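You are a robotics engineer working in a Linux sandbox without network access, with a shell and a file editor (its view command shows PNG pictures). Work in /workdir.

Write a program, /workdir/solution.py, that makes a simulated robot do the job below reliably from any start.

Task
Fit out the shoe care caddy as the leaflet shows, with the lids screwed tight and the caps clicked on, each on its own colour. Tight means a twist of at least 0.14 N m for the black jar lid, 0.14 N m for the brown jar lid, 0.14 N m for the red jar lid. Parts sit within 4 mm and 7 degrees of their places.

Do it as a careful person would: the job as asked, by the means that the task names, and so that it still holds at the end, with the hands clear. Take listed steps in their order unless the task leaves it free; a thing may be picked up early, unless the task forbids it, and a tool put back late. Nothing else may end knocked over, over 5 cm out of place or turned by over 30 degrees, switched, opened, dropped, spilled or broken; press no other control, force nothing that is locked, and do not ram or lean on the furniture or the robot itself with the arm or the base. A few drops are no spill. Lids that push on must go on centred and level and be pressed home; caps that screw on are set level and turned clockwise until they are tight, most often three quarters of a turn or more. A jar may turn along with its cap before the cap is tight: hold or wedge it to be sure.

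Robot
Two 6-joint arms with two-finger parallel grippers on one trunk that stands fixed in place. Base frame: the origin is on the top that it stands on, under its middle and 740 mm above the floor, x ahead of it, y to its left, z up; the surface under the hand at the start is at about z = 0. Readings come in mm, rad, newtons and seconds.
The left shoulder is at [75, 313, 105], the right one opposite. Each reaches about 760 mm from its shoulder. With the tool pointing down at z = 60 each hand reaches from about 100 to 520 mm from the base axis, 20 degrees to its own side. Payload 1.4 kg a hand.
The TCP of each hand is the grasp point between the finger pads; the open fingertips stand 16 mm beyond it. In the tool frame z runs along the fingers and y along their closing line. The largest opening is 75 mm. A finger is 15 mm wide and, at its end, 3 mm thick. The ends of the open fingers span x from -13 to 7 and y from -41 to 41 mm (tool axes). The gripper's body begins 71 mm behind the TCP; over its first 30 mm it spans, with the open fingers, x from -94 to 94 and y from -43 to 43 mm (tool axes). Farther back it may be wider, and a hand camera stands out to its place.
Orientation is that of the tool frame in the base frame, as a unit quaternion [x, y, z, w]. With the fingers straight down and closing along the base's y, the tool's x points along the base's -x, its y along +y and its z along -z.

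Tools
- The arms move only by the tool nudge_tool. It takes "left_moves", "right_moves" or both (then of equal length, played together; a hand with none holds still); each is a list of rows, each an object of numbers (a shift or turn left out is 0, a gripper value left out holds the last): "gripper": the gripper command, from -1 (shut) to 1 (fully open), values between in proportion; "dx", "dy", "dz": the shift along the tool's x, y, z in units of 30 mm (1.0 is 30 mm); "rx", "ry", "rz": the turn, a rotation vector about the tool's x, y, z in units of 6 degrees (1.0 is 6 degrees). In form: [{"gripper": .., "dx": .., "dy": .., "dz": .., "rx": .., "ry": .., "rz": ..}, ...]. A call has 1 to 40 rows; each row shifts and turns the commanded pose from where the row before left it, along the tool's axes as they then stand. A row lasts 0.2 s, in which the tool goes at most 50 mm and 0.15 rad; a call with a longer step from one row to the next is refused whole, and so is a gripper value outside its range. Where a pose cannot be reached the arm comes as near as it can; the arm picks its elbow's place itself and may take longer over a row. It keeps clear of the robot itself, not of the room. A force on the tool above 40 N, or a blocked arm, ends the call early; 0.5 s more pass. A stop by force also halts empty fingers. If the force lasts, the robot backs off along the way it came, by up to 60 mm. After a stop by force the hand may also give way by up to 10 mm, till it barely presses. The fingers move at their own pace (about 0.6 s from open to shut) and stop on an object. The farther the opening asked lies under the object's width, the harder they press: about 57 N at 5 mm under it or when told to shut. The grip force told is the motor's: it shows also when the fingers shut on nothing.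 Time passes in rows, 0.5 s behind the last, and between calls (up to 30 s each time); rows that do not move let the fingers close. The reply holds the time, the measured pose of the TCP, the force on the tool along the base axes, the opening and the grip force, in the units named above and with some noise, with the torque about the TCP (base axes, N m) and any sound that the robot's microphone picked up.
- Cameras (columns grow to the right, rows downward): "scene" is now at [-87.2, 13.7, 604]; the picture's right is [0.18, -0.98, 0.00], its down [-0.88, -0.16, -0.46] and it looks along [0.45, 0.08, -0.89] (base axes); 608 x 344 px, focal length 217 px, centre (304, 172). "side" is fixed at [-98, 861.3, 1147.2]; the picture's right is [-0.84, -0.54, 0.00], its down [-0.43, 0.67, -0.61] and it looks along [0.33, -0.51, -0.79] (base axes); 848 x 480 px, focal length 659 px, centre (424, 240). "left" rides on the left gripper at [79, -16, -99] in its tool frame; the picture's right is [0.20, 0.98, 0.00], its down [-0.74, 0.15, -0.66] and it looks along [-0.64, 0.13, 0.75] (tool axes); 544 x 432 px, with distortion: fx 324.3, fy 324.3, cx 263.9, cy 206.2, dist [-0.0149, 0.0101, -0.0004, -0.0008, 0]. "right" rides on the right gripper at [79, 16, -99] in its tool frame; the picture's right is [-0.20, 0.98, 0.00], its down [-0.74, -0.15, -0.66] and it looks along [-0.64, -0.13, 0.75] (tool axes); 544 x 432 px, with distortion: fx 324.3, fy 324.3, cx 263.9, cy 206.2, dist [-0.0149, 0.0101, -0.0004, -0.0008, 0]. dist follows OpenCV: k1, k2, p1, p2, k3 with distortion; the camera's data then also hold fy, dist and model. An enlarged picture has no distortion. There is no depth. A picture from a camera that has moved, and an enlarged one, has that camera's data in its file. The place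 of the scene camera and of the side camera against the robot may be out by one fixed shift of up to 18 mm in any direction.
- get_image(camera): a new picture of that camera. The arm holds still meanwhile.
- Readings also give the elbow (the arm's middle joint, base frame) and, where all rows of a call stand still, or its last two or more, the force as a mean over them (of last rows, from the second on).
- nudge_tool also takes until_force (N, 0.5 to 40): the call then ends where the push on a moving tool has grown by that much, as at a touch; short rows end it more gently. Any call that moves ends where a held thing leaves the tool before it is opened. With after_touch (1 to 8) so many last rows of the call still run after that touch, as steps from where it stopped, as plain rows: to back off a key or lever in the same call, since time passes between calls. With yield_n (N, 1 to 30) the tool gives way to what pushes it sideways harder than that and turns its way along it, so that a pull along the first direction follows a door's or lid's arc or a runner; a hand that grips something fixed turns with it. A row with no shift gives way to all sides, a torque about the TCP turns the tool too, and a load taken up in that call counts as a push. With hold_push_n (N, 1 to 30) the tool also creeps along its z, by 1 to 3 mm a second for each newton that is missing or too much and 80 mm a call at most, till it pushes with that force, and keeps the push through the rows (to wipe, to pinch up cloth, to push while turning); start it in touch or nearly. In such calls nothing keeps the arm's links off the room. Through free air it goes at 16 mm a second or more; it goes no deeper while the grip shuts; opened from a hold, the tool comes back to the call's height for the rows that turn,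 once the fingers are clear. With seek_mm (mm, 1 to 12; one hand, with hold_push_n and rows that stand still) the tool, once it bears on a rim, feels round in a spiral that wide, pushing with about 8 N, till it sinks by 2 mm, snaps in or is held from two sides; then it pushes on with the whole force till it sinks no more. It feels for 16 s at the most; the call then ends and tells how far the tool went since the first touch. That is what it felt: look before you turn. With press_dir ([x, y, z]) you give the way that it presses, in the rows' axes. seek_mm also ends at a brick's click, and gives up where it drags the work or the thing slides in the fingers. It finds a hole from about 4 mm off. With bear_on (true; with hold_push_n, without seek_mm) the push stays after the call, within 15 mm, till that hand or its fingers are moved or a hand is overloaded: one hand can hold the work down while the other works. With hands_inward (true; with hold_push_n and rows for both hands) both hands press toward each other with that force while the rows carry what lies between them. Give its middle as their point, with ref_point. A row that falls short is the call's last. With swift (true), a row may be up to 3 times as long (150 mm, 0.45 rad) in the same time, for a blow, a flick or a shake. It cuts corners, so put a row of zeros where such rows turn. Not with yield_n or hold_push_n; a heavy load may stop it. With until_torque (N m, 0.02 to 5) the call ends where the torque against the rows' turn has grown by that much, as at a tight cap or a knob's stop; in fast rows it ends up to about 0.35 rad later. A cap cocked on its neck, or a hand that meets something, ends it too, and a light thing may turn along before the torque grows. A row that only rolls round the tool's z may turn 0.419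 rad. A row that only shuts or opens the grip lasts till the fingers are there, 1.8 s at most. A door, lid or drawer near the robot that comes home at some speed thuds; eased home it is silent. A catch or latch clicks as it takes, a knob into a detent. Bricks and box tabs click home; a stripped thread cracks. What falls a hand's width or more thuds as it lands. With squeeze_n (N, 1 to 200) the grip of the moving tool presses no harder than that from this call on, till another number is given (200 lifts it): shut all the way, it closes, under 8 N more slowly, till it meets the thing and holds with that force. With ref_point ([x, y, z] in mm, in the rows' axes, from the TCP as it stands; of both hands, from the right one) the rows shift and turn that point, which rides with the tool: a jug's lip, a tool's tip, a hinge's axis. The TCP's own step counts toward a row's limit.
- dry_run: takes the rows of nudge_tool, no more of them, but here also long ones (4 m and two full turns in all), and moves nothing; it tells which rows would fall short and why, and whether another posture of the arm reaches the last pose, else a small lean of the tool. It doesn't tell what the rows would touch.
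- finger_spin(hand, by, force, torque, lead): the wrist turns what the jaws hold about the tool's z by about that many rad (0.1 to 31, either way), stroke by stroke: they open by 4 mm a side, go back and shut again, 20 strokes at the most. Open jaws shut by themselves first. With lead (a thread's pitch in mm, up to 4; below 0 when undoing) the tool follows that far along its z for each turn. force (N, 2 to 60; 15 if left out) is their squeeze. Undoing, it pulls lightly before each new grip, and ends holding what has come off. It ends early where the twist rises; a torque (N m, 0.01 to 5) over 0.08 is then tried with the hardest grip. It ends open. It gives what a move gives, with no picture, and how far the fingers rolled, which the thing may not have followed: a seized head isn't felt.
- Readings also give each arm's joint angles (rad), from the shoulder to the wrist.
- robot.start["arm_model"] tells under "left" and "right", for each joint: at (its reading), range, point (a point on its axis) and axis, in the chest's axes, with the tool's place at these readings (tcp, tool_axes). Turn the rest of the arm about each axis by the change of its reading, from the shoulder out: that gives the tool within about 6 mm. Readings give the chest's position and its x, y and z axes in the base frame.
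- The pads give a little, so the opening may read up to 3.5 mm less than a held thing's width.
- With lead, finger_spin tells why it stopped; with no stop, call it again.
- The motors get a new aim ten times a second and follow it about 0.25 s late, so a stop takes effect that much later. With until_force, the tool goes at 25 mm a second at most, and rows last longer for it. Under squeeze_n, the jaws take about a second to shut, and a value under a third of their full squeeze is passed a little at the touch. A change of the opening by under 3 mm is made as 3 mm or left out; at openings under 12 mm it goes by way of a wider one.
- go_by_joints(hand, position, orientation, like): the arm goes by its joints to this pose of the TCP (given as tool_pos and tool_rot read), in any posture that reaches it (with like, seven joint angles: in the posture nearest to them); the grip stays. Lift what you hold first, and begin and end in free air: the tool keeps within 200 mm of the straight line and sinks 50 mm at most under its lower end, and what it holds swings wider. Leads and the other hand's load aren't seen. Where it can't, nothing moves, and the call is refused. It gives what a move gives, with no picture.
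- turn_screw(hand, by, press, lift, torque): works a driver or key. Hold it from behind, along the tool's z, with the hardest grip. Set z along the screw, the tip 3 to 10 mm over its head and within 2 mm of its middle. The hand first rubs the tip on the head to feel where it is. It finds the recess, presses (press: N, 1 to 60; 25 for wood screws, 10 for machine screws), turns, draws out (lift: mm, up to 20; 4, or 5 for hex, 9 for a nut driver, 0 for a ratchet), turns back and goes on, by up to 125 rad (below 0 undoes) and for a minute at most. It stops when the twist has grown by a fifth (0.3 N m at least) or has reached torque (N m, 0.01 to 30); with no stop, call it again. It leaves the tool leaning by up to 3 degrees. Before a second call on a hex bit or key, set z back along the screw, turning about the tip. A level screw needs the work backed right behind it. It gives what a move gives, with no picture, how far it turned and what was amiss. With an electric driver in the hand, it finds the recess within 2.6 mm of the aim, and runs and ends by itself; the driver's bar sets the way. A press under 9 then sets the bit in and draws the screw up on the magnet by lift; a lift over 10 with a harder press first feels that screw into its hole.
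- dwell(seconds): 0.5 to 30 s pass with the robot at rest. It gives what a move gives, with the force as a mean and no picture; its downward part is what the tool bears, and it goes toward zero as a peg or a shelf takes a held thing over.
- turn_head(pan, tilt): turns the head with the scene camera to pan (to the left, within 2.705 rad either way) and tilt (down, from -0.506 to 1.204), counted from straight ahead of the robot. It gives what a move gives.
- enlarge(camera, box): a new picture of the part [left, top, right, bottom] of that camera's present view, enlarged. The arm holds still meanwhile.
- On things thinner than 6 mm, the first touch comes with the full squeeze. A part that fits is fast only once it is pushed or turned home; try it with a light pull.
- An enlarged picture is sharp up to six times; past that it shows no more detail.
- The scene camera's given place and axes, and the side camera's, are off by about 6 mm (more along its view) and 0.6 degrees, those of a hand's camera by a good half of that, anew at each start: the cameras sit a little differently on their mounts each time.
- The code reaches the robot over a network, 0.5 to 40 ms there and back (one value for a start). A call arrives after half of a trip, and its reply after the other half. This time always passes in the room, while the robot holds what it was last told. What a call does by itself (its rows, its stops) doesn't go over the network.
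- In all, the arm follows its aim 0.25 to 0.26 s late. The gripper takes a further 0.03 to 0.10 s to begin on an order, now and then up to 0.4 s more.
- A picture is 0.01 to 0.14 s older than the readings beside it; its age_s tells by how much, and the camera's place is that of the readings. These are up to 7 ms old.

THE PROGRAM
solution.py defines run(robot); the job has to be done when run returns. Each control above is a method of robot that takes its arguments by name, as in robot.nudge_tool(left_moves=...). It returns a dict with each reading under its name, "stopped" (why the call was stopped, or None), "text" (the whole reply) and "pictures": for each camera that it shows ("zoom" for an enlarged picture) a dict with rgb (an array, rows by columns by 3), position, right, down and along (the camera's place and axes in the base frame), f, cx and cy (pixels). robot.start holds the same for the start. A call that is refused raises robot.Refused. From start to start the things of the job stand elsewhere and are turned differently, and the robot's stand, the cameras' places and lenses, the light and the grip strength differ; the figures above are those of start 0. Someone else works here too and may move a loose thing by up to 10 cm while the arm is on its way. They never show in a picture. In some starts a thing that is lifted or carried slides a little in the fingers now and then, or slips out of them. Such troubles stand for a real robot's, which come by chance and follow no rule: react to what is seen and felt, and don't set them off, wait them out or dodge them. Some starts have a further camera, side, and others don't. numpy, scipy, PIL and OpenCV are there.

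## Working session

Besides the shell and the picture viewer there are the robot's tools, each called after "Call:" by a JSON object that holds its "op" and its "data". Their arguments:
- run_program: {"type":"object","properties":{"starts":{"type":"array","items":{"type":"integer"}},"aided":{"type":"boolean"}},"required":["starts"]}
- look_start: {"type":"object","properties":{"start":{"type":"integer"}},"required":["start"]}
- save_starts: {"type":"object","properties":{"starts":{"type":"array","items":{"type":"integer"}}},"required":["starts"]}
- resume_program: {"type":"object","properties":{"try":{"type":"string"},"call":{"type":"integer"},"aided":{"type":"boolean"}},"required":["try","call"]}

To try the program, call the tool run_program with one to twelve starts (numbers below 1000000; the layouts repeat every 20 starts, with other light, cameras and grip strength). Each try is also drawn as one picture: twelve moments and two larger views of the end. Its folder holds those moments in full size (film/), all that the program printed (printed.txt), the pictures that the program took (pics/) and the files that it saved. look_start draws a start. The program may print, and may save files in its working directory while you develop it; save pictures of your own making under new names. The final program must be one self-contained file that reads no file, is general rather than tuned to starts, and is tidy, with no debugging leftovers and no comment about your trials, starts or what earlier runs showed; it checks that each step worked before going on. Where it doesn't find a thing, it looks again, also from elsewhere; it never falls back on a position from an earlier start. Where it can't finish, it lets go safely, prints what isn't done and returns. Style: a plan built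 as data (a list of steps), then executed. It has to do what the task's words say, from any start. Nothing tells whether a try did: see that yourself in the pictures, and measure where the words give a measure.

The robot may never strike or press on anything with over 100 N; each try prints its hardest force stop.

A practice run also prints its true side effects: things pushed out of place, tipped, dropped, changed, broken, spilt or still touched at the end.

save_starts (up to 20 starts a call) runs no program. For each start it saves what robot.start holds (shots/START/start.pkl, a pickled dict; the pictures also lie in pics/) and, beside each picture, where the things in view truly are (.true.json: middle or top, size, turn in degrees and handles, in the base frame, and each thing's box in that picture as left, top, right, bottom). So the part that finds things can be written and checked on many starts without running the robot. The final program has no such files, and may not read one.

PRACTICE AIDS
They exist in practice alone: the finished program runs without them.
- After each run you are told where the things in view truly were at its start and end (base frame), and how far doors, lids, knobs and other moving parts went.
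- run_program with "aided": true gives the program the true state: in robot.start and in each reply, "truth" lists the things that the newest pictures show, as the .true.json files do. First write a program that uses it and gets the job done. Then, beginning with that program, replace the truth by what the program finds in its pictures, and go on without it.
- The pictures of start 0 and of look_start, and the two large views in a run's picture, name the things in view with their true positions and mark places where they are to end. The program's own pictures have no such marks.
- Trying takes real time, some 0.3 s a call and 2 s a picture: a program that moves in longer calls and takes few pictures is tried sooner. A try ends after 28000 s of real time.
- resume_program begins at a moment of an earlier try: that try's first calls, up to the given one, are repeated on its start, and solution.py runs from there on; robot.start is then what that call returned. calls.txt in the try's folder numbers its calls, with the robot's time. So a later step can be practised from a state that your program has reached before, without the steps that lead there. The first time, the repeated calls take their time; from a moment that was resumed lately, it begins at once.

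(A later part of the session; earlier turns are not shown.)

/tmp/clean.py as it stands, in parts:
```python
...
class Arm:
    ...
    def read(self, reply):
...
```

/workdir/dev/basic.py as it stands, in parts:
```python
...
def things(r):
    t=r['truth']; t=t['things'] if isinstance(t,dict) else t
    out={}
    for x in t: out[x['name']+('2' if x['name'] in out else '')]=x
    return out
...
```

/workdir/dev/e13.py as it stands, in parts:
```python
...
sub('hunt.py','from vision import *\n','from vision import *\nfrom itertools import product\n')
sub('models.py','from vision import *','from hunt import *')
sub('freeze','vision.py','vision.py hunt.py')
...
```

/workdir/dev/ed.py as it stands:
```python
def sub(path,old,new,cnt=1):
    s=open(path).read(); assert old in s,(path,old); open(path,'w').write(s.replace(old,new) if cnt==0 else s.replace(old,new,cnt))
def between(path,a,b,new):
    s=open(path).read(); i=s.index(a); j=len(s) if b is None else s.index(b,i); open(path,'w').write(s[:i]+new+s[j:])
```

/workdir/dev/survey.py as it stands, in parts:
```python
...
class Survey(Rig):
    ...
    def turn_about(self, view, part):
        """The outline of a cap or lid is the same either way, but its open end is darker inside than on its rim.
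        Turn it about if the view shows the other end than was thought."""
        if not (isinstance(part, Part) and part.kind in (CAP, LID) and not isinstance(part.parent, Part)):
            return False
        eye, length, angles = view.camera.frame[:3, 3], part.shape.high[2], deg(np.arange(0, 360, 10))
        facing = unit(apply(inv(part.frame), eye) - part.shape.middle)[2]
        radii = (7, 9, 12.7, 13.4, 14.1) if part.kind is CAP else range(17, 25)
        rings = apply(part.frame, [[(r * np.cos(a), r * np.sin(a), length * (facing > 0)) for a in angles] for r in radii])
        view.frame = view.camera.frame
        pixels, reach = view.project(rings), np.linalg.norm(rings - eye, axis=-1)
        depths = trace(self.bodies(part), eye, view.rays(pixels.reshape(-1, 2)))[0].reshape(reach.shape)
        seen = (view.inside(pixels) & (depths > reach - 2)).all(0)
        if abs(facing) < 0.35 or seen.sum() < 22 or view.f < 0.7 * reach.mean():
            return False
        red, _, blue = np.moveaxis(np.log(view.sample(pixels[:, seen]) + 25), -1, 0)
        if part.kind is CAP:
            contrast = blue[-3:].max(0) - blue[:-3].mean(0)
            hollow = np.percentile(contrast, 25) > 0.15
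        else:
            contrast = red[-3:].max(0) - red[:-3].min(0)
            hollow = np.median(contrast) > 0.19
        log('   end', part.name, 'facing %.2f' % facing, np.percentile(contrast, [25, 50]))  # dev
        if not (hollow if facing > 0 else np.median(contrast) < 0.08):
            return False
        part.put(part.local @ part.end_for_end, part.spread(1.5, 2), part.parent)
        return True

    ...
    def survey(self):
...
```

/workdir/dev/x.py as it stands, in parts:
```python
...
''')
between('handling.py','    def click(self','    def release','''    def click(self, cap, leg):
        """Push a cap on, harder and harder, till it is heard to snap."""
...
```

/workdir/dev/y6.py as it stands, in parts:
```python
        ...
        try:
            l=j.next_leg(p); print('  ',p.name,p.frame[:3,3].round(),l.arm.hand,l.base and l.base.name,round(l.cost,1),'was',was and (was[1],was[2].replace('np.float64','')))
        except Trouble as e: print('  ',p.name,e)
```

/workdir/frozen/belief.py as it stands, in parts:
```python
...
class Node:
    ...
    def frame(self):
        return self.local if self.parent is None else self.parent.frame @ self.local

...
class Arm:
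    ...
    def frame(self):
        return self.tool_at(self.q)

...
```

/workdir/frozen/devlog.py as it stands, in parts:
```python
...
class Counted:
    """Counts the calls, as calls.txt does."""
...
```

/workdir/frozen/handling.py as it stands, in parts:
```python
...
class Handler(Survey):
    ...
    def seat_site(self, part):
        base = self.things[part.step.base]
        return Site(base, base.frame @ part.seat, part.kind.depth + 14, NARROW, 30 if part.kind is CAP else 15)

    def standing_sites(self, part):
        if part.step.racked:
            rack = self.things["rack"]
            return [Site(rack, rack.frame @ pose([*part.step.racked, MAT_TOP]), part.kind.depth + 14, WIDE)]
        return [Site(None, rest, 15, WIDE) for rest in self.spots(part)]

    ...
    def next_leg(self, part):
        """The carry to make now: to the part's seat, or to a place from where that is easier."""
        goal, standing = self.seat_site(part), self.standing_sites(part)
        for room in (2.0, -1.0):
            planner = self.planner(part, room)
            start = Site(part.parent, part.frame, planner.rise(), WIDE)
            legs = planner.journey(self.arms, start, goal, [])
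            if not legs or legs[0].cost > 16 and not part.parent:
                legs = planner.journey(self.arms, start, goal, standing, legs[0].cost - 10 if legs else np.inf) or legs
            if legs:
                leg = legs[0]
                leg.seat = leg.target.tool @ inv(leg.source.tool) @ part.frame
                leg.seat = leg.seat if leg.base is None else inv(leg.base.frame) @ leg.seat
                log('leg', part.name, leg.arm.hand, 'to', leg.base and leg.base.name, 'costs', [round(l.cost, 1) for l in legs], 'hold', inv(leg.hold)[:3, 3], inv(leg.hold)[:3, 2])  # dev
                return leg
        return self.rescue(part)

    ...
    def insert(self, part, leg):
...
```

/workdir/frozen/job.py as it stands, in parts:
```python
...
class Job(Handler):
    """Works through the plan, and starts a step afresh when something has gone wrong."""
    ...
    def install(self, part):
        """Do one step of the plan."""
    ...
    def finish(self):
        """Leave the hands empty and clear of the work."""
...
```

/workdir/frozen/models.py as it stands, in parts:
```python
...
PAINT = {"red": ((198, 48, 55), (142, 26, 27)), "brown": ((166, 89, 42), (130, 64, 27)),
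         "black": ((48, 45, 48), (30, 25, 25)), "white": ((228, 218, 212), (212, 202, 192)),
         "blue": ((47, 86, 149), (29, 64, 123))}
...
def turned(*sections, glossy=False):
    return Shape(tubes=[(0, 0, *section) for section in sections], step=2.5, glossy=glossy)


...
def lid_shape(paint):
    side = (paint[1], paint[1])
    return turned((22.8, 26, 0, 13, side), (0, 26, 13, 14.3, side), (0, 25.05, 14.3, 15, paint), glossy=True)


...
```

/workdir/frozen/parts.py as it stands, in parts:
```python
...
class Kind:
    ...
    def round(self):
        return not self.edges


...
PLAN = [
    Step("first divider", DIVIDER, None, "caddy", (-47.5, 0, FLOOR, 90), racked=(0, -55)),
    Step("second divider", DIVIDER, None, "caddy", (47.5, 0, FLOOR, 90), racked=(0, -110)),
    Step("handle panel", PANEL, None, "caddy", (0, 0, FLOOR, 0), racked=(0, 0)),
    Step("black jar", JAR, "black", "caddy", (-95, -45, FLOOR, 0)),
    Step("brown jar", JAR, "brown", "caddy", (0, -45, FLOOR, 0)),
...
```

```bash
cd /workdir/dev; export OMP_NUM_THREADS=1; python -c "
from models import *; print(len(lid_shape(PAINT['red']).points))"; cat > e92.py <<'EOF'
from ed import *
sub('models.py','''    side = (paint[1], paint[1])
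    return turned((22.8, 26, 0, 13, side), (0, 26, 13, 14.3, side), (0, 25.05, 14.3, 15, paint), glossy=True)''',
'''    side, shade = (paint[1], paint[1]), (np.multiply(paint[1], 0.55),) * 2
    return turned((22.9, 26, 0, 13, side), (22.5, 22.9, 0.2, 13, shade), (0, 26, 13, 14.3, side), (0, 25.05, 14.3, 15, paint),
                  glossy=True)''')
sub('handling.py','''        for room in (2.0, -1.0):
            planner = self.planner(part, room)
            start =''','''        for room in (2.0, -1.0) if part.frame[2, 2] > -0.7 else ():
            planner = self.planner(part, room)
            start =''')
EOF
python e92.py; python -c "
from models import *; print(len(lid_shape(PAINT['red']).points))"; grep -n "shape.points" *.py | grep -E "^(survey|vision|hunt|parts|planning|handling|rig|belief)" | cut -c1-170; cat > y10.py <<'EOF'
from lidfeat import *
def feat(d):
    idx=[r-1 for r in range(17,25)]; seen=d['seen'][idx].all(0)
    if seen.sum()<22: return None
    L=np.log(d['col'][idx][:,seen,0]+25); return np.median(L[-3:].max(0)-L[:-3].min(0))
ok=[d for d in R if abs(d['facing'])>0.35 and d['scale']>0.7 and d['tilt'] is not None and feat(d) is not None]
for lab,X,s in (('closed',[d for d in ok if d['tilt']<50],-1),('open',[d for d in ok if d['tilt']>130],1)):
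    print(lab,len(X),[(d['run'][-2:],d['n'],d['hand'],round(d['share'],2),round(float(feat(d)),2)) for d in sorted(X,key=lambda d:s*feat(d))[:8]])
EOF
python y10.py
```

```text
498
724
survey.py:167:        return score * min(fit.count / (15 + 0.1 * len(thing.shape.points)), 1), frame
survey.py:236:        points = (np.vstack([part.shape.points, part.skin]) - part.shape.middle) @ flat.T
closed 574 [('70', 23, True, 0.91, 0.28), ('77', 86, True, 0.52, 0.13), ('57', 15, False, 0.53, 0.12), ('54', 80, True, 0.69, 0.12), ('59', 15, False, 0.58, 0.11), ('59', 13, False, 0.6, 0.11), ('73', 10, False, 0.97, 0.11), ('57', 81, True, 0.59, 0.1)]
open 88 [('24', 607, True, 0.55, 0.06), ('01', 390, True, 0.58, 0.13), ('01', 376, True, 0.0, 0.15), ('01', 376, True, 0.0, 0.15), ('33', 342, True, 0.6, 0.15), ('33', 287, False, 0.9, 0.15), ('33', 311, True, 0.6, 0.17), ('03', 420, False, 0.69, 0.21)]
```

```bash
cd /workdir/dev; ./freeze; cat > /workdir/solution.py <<'EOF'
import os; os.environ['OMP_NUM_THREADS']='1'
import sys; sys.path.insert(0,'/workdir/frozen')
from job import *
import job as J
def run(robot):
    job=Job(Counted(robot)); J.ATTEMPTS=5
    try:
        job.survey()
        for step in PLAN[:8]: job.install(job.things[step.name])
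    except Trouble as t: print(t)
    job.finish()
EOF
```

```text
(no output)
```

Call:
{"op": "run_program", "data": {"starts": [101,103], "aided": true}}

```text
start 101: the program ran to its end; ended at 971 s after 557 calls; force stops 0; side effects: none; picture: runs/052_start101/film.png
truly, at the start (base frame, mm): shoe care caddy middle [251.0, 55.0, 25.0], turned 170.0 degrees; slotted divider middle [387.0, 333.0, 29.0], turned -90.0 degrees; slotted divider middle [332.0, 333.0, 29.0], turned -90.0 degrees; handle panel middle [442.0, 333.0, 66.0], turned -90.0 degrees; black dauber middle [265.0, 368.0, 64.0], turned -90.0 degrees; brown dauber middle [265.0, 298.0, 64.0], turned -90.0 degrees; red dauber middle [265.0, 438.0, 64.0], turned -90.0 degrees; shoe horn middle [265.0, 233.0, 64.0], turned -90.0 degrees; black polish jar middle [342.0, -215.0, 31.0], turned -93.0 degrees; brown polish jar middle [338.0, -298.0, 31.0], turned -93.0 degrees; red polish jar middle [333.0, -381.0, 31.0], turned -93.0 degrees; white cleaner bottle middle [397.0, -324.0, 55.0], turned -115.0 degrees; blue gloss bottle middle [430.0, -414.0, 55.0], turned 160.0 degrees; black jar lid middle [230.0, -298.0, 16.0], turned -135.0 degrees; brown jar lid middle [250.0, -376.0, 16.0], turned -93.0 degrees; red jar lid middle [259.0, -211.0, 16.0], turned -93.0 degrees
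truly, at the end (base frame, mm): shoe care caddy middle [253.0, 54.0, 25.0], turned 170.0 degrees; slotted divider middle [299.0, 47.0, 29.0], turned -100.0 degrees; slotted divider middle [206.0, 62.0, 29.0], turned 80.0 degrees; handle panel middle [252.0, 54.0, 66.0], turned 170.0 degrees; black dauber middle [265.0, 368.0, 64.0], turned -90.0 degrees; brown dauber middle [265.0, 298.0, 64.0], turned -90.0 degrees; red dauber middle [265.0, 438.0, 64.0], turned -90.0 degrees; shoe horn middle [265.0, 233.0, 64.0], turned -90.0 degrees; black polish jar middle [354.0, 83.0, 31.0], turned -148.0 degrees; brown polish jar middle [261.0, 98.0, 31.0], turned -99.0 degrees; red polish jar middle [167.0, 114.0, 31.0], turned -19.0 degrees; white cleaner bottle middle [397.0, -324.0, 55.0], turned -115.0 degrees; blue gloss bottle middle [430.0, -414.0, 55.0], turned 160.0 degrees; black jar lid middle [354.0, 83.0, 50.0], turned 140.0 degrees; brown jar lid middle [261.0, 98.0, 50.0], turned -54.0 degrees; red jar lid middle [259.0, -211.0, 16.0], turned -93.0 degrees
first divider: the first divider slipped out of the fingers
red jar: the red jar slipped out of the fingers
brown lid: the brown lid slipped out of the fingers

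start 103: the program ran to its end; ended at 844 s after 455 calls; force stops 0; side effects: none; picture: runs/052_start103/film.png
truly, at the start (base frame, mm): shoe care caddy middle [259.0, 124.0, 25.0], turned 173.0 degrees; slotted divider middle [379.0, 438.0, 29.0], turned -91.0 degrees; slotted divider middle [324.0, 439.0, 29.0], turned -91.0 degrees; handle panel middle [434.0, 438.0, 66.0], turned -91.0 degrees; black dauber middle [257.0, 474.0, 64.0], turned -91.0 degrees; brown dauber middle [256.0, 404.0, 64.0], turned -91.0 degrees; red dauber middle [258.0, 544.0, 64.0], turned -91.0 degrees; shoe horn middle [256.0, 339.0, 64.0], turned -91.0 degrees; black polish jar middle [346.0, -96.0, 31.0], turned -66.0 degrees; brown polish jar middle [337.0, -195.0, 31.0], turned -93.0 degrees; red polish jar middle [333.0, -277.0, 31.0], turned -93.0 degrees; white cleaner bottle middle [421.0, -229.0, 55.0], turned -93.0 degrees; blue gloss bottle middle [417.0, -289.0, 55.0], turned -93.0 degrees; black jar lid middle [255.0, -190.0, 16.0], turned -93.0 degrees; brown jar lid middle [250.0, -273.0, 16.0], turned -93.0 degrees; red jar lid middle [225.0, -103.0, 16.0], turned -74.0 degrees
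truly, at the end (base frame, mm): shoe care caddy middle [259.0, 123.0, 25.0], turned 172.0 degrees; slotted divider middle [306.0, 117.0, 29.0], turned 82.0 degrees; slotted divider middle [212.0, 130.0, 29.0], turned 82.0 degrees; handle panel middle [259.0, 123.0, 66.0], turned 172.0 degrees; black dauber middle [257.0, 474.0, 64.0], turned -91.0 degrees; brown dauber middle [256.0, 404.0, 64.0], turned -91.0 degrees; red dauber middle [258.0, 544.0, 64.0], turned -91.0 degrees; shoe horn middle [256.0, 339.0, 64.0], turned -91.0 degrees; black polish jar middle [358.0, 154.0, 31.0], turned 107.0 degrees; brown polish jar middle [264.0, 167.0, 31.0], turned -56.0 degrees; red polish jar middle [171.0, 180.0, 31.0], turned 17.0 degrees; white cleaner bottle middle [421.0, -229.0, 55.0], turned -93.0 degrees; blue gloss bottle middle [417.0, -289.0, 55.0], turned -93.0 degrees; black jar lid middle [358.0, 154.0, 50.0], turned 20.0 degrees; brown jar lid middle [264.0, 167.0, 50.0], turned 152.0 degrees; red jar lid middle [225.0, -103.0, 16.0], turned -74.0 degrees
brown lid: the brown lid is not as it was put
```

```bash
uptime; ps aux --sort=-%cpu | head -5 | cut -c1-160; cd /workdir/runs; for r in 052_start101 052_start103 049_start81; do echo $r; grep -E "^view|TROUBLE|checkpoint" $r/log.txt | awk '/^view/{split($(NF-1),a,"="); split($NF,b,"="); if (b[2]-w>40) print "  gap at",$1,$2,$3,"cpu",a[2]-c,"wall",b[2]-w; c=a[2]; w=b[2]} /TROUBLE|done/{printf "  %s [cpu %s wall %s]\n",$0,c,w}' | cut -c1-110; done
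```

```text
 10:07:41 up 21:29,  0 users,  load average: 0.54, 0.30, 0.33
USER       PID %CPU %MEM    VSZ   RSS TTY      STAT START   TIME COMMAND
root     12491  0.7  0.0      0     0 ?        I    04:22   2:37 [kdamond.0]
root         1  0.6  0.3  69160 15472 ?        S<Ll Dec26   8:10 /process_api --firecracker-init --addr 0.0.0.0:2024 --max-ws-buffer-size 32768 --block-local-co
root     16105  0.2  0.0      0     0 ?        I    10:06   0:00 [kworker/0:1-virtio_vsock]
052_start101
  gap at view 16 #18 cpu 25 wall 53
  TROUBLE first divider the first divider slipped out of the fingers [cpu 75 wall 235]
  === checkpoint 111 done first divider [cpu 102 wall 432]
  === checkpoint 137 done second divider [cpu 106 wall 511]
  === checkpoint 161 done handle panel [cpu 111 wall 576]
  === checkpoint 184 done black jar [cpu 118 wall 639]
  === checkpoint 205 done brown jar [cpu 125 wall 697]
  TROUBLE red jar the red jar slipped out of the fingers [cpu 130 wall 719]
  === checkpoint 254 done red jar [cpu 149 wall 827]
  === checkpoint 371 done black lid [cpu 179 wall 1223]
  TROUBLE brown lid the brown lid slipped out of the fingers [cpu 185 wall 1254]
  === checkpoint 555 done brown lid [cpu 237 wall 1813]
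052_start103
  gap at view 16 #18 cpu 30 wall 61
  === checkpoint 60 done first divider [cpu 76 wall 290]
  === checkpoint 83 done second divider [cpu 80 wall 354]
  === checkpoint 106 done handle panel [cpu 84 wall 416]
  === checkpoint 128 done black jar [cpu 89 wall 470]
  === checkpoint 169 done brown jar [cpu 107 wall 608]
  === checkpoint 191 done red jar [cpu 117 wall 679]
  === checkpoint 288 done black lid [cpu 142 wall 1046]
  TROUBLE brown lid the brown lid is not as it was put [cpu 156 wall 1130]
  === checkpoint 453 done brown lid [cpu 191 wall 1554]
049_start81
  gap at view 6 #7 cpu 12 wall 51
  gap at view 16 #18 cpu 19 wall 74
  === checkpoint 66 done first divider [cpu 66 wall 392]
  === checkpoint 91 done second divider [cpu 70 wall 477]
  === checkpoint 114 done handle panel [cpu 75 wall 546]
  === checkpoint 135 done black jar [cpu 80 wall 611]
  === checkpoint 156 done brown jar [cpu 86 wall 671]
  === checkpoint 177 done red jar [cpu 93 wall 733]
  TROUBLE black lid the black lid is not between the fingers [cpu 105 wall 815]
  === checkpoint 345 done black lid [cpu 130 wall 1226]
  === checkpoint 482 done brown lid [cpu 179 wall 1647]
  === checkpoint 611 done red lid [cpu 204 wall 2039]
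  === checkpoint 633 done white bottle [cpu 214 wall 2098]
  TROUBLE blue bottle the blue bottle is not where it was [cpu 221 wall 2119]
  === checkpoint 665 done blue bottle [cpu 231 wall 2197]
  gap at view 190 #667 cpu 98 wall 138
  gap at view 193 #675 cpu 14 wall 47
  === checkpoint 718 done white cap [cpu 358 wall 2549]
  === checkpoint 744 done blue cap [cpu 372 wall 2635]
  === checkpoint 768 done black dauber [cpu 382 wall 2710]
  === checkpoint 791 done brown dauber [cpu 389 wall 2779]
  === checkpoint 813 done red dauber [cpu 400 wall 2856]
  === checkpoint 835 done shoe horn [cpu 409 wall 2930]
```

```bash
cd /workdir/runs; for r in 052_start101 052_start103; do grep -E "TROUBLE|missing|located|found|rescue|meeting|seated brown lid|end brown|leg brown lid" $r/log.txt | sed -E 's/ +/ /g; s/np.float64//g; s/array//g' | cut -c1-150 | awk '!/ end /||n++<14'; done
```

```text
 end brown lid facing 0.92 [0. 0.01]
TROUBLE first divider the first divider slipped out of the fingers
missing first divider [385.0, 313.0, 25.0] y-109 t90 [332.0, 333.0, 29.0] y-90 t0
 located first divider flat False 0.78
found first divider True [385.45 308.64 26.28] [ 0.01 -1. -0.01]
rescue first divider 0.0 [('left', (13.5), ([25., 6., 21.]), ([ 0.17, -0.98, -0. ])), ('left', (13.7), ([-25., 6., 21.]), ([-0.34, -0.94, -0. ]))] 2
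meeting first divider cost 4.6 [297.93 -23.36 305.64] [-0.04 -0.88 -0.47] taker [ 0.46 0.42 -0.78] [45. 0. 29.] [ 0.17 0. -0.98]
TROUBLE red jar the red jar slipped out of the fingers
missing red jar [334.0, -379.0, 31.0] y-79 t0 [259.0, -211.0, 16.0] y-93 t0
 located red jar flat True 0.69
found red jar True [ 329.66 -383.84 31. ] [-0. -0. 1.]
leg brown lid right to brown jar costs [(6.3)] hold [-3.36 0. 22.53] [ 0.17 0. -0.98]
 end brown lid facing 0.79 [-0. 0.01]
 end brown lid facing 0.71 [0.01 0.03]
 end brown lid facing 0.71 [-0. 0.03]
TROUBLE brown lid the brown lid slipped out of the fingers
missing brown lid [259.0, 99.0, 31.0] y7 t0 [328.0, -360.0, 16.0] y78 t180
 end brown lid facing 0.74 [0.44 0.55]
 end brown lid facing -0.82 [-0.02 0.08]
 end brown lid facing 0.82 [0.53 0.58]
 located brown lid flat True 0.48
found brown lid True [ 326.04 -364.69 15.5 ] [-0. -0. -1.]
rescue brown lid 0.0 [('right', (4.8), ([0., 0., 1.]), ([0., 0., 1.])), ('right', (5.0), ([0., 0., 1.]), ([0.17, 0. , 0.98])), ('right', (5.1), ([-0.,
 end brown lid facing -0.88 [0.94 1.04]
 end brown lid facing -0.82 [0.69 0.81]
 end brown lid facing -0.82 [0.69 0.8 ]
meeting brown lid cost 7.2 [281.85 10.35 315.05] [0.04 0.96 0.29] taker [-0.03 -0.95 -0.31] [ 0. 0. 15.] [ 0. 0. -1.]
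 end brown lid facing -0.82 [0.68 0.97]
 end brown lid facing 0.90 [0.04 0.04]
 end brown lid facing 0.81 [0.01 0.06]
 end brown lid facing 0.81 [0. 0.09]
seated brown lid [-0.35 -0.01 0.39 -0.1 0.25 0. ] [(0.87, 132), (0.91, 146)] [260.0, 100.0, 31.0] y7 t0 [260.0, 100.0, 54.0] y143 t0
seated brown lid [-0.09 -0.27 1.27 0.01 -0.46 0. ] [(0.94, 158), (0.87, 123)] [261.0, 98.0, 31.0] y-99 t0 [261.0, 98.0, 50.0] y-54 t0
 end brown lid facing 0.90 [-0.18 -0.02]
 end brown lid facing 0.51 [-0.01 0. ]
leg brown lid right to brown jar costs [(7.6)] hold [-4.62 0. 21.83] [ 0.34 0. -0.94]
 end brown lid facing 0.69 [0. 0.01]
 end brown lid facing 0.57 [0. 0.02]
 end brown lid facing 0.57 [-0.01 0.02]
 end brown lid facing 0.57 [-0.03 -0. ]
seated brown lid [-2.67 2.25 2.51 0.25 -1.16 0. ] [(0.92, 78), (0.41, 56)] [264.0, 169.0, 31.0] y79 t0 [264.0, 169.0, 54.0] y17 t0
TROUBLE brown lid the brown lid is not as it was put
leg brown lid left to brown jar costs [(7.8)] hold [-2. 0. 23.] [ 0. 0. -1.]
 end brown lid facing 0.81 [-0.01 0.03]
 end brown lid facing 0.81 [-0.03 0.03]
seated brown lid [ 0.67 -0.19 0.26 0.08 0.09 0. ] [(0.88, 123), (0.88, 102)] [264.0, 168.0, 31.0] y89 t0 [264.0, 168.0, 54.0] y27 t0
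seated brown lid [-0.36 0.15 1.1 -1.06 -0.73 0. ] [(0.87, 164), (0.81, 80)] [264.0, 167.0, 31.0] y-56 t0 [264.0, 167.0, 50.0] y152 t0
```

```bash
cd /workdir/runs; for r in 047_*; do grep "^view" $r/log.txt | tail -1 | awk '{printf "%s %s; ", $(NF-1), $NF}'; done; echo; grep -H "^RESULT" 04[0-6]*/log.txt | sed -E 's/\/log.txt:RESULT//; s/Trouble//' | grep -v " ok " | cut -c1-110; grep -h "^RESULT ok" 04[0-6]*/log.txt | awk '{print $3,$4}' | sed -E 's/^[a-z]+ //' | sort | uniq -c | tr '\n' ' '; echo; grep -H "TROUBLE.*slipped" 04[3-9]*/log.txt 05*/log.txt 03[5-9]*/log.txt | sed -E 's/\/log.txt:TROUBLE//; s/ the .*//' | tr '\n' ';'
```

```text
cpu=687 wall=3905; cpu=244 wall=1631; cpu=279 wall=2666; cpu=292 wall=2587; cpu=257 wall=2478; cpu=179 wall=1530; cpu=379 wall=3155; cpu=136 wall=1255; cpu=299 wall=2699; cpu=393 wall=3328; cpu=474 wall=3348; cpu=380 wall=3637; 
042_start22 FAIL handle panel 10 RuntimeError('not dropped') Traceback (most recent call last):
042_start22 FAIL brown jar 209 ('the brown jar could not be fitted') 
042_start22 FAIL black lid 134 ('the black lid could not be fitted') 
042_start22 FAIL white bottle 87 ('the white bottle could not be fitted') 
042_start24 FAIL brown lid 195 ('the brown lid could not be fitted') 
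042_start24 FAIL red lid 219 ('the red lid could not be fitted') 
042_start24 FAIL white cap 208 ('the white cap could not be fitted') 
042_start24 FAIL blue cap 204 ('the blue cap could not be fitted') 
042_start24 FAIL black dauber 262 ('the black dauber could not be fitted') 
042_start24 FAIL brown dauber 270 ('the brown dauber could not be fitted') 
042_start24 FAIL red dauber 409 ('the red dauber could not be fitted') 
042_start24 FAIL shoe horn 451 ('the shoe horn could not be fitted') 
042_start33 FAIL black lid 188 ('the black lid could not be fitted') 
042_start33 FAIL white cap 181 ('the white cap could not be fitted') 
042_start33 FAIL blue cap 115 ('the blue cap could not be fitted') 
042_start33 FAIL shoe horn 209 ('the shoe horn could not be fitted') 
      5 bottle       1 cap       6 dauber       6 divider       1 horn       8 jar       4 lid       2 panel 
043_start43 blue cap;043_start53 brown lid;043_start53 black dauber;045_start44 blue bottle;049_start72 handle panel;052_start101 first divider;052_start101 red jar;052_start101 brown lid;038_start19 red jar;038_start4 red jar;039_start10 handle panel;039_start15 red dauber;
```

```bash
cd /workdir/dev; export OMP_NUM_THREADS=1; cat > e93.py <<'EOF'
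from ed import *
sub('survey.py','''            hollow = np.percentile(contrast, 25) > 0.15
''','''            hollow, closed = np.percentile(contrast, 25) > 0.15, np.median(contrast) < 0.08
''')
sub('survey.py','''            hollow = np.median(contrast) > 0.19
''','''            hollow, closed = np.median(contrast) > 0.19, np.median(contrast) < 0.05
''')
sub('survey.py','''if not (hollow if facing > 0 else np.median(contrast) < 0.08):''','''if not (hollow if facing > 0 else closed):''')
sub('handling.py','''        """The carry to make now: to the part's seat, or to a place from where that is easier."""
        goal, standing = self.seat_site(part), self.standing_sites(part)
        for room in (2.0, -1.0) if part.frame[2, 2] > -0.7 else ():
''','''        """The carry to make now: to the part's seat, or to a place from where that is easier.
        What is upside down needs both hands."""
        goal, standing = self.seat_site(part), self.standing_sites(part)
        for room in (2.0, -1.0) if part.frame[2, 2] > -0.7 else ():
''')
EOF
python e93.py; python build.py /tmp/clean.py; python unused.py; python build.py; cp /workdir/solution.py clean_v2.txt; diff <(sed -n '/def turn_about/,/def judge/p' /workdir/solution.py) <(sed -n '/def turn_about/,/def judge/p' /workdir/frozen/survey.py); cd /tmp; python -c "
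g={'__name__':'x'}; exec(compile(open('/workdir/solution.py').read(),'s','exec'),g); print('ok')"
```

```text
2843 lines; longest 128
unused arg on_table thing
dups []
undefined set()
2843 lines; longest 128
19c19
<             hollow, closed = np.percentile(contrast, 25) > 0.15, np.median(contrast) < 0.08
---
>             hollow = np.percentile(contrast, 25) > 0.15
22,23c22,24
<             hollow, closed = np.median(contrast) > 0.19, np.median(contrast) < 0.05
<         if not (hollow if facing > 0 else closed):
---
>             hollow = np.median(contrast) > 0.19
>         log('   end', part.name, 'facing %.2f' % facing, np.percentile(contrast, [25, 50]))  # dev
>         if not (hollow if facing > 0 else np.median(contrast) < 0.08):
ok
```

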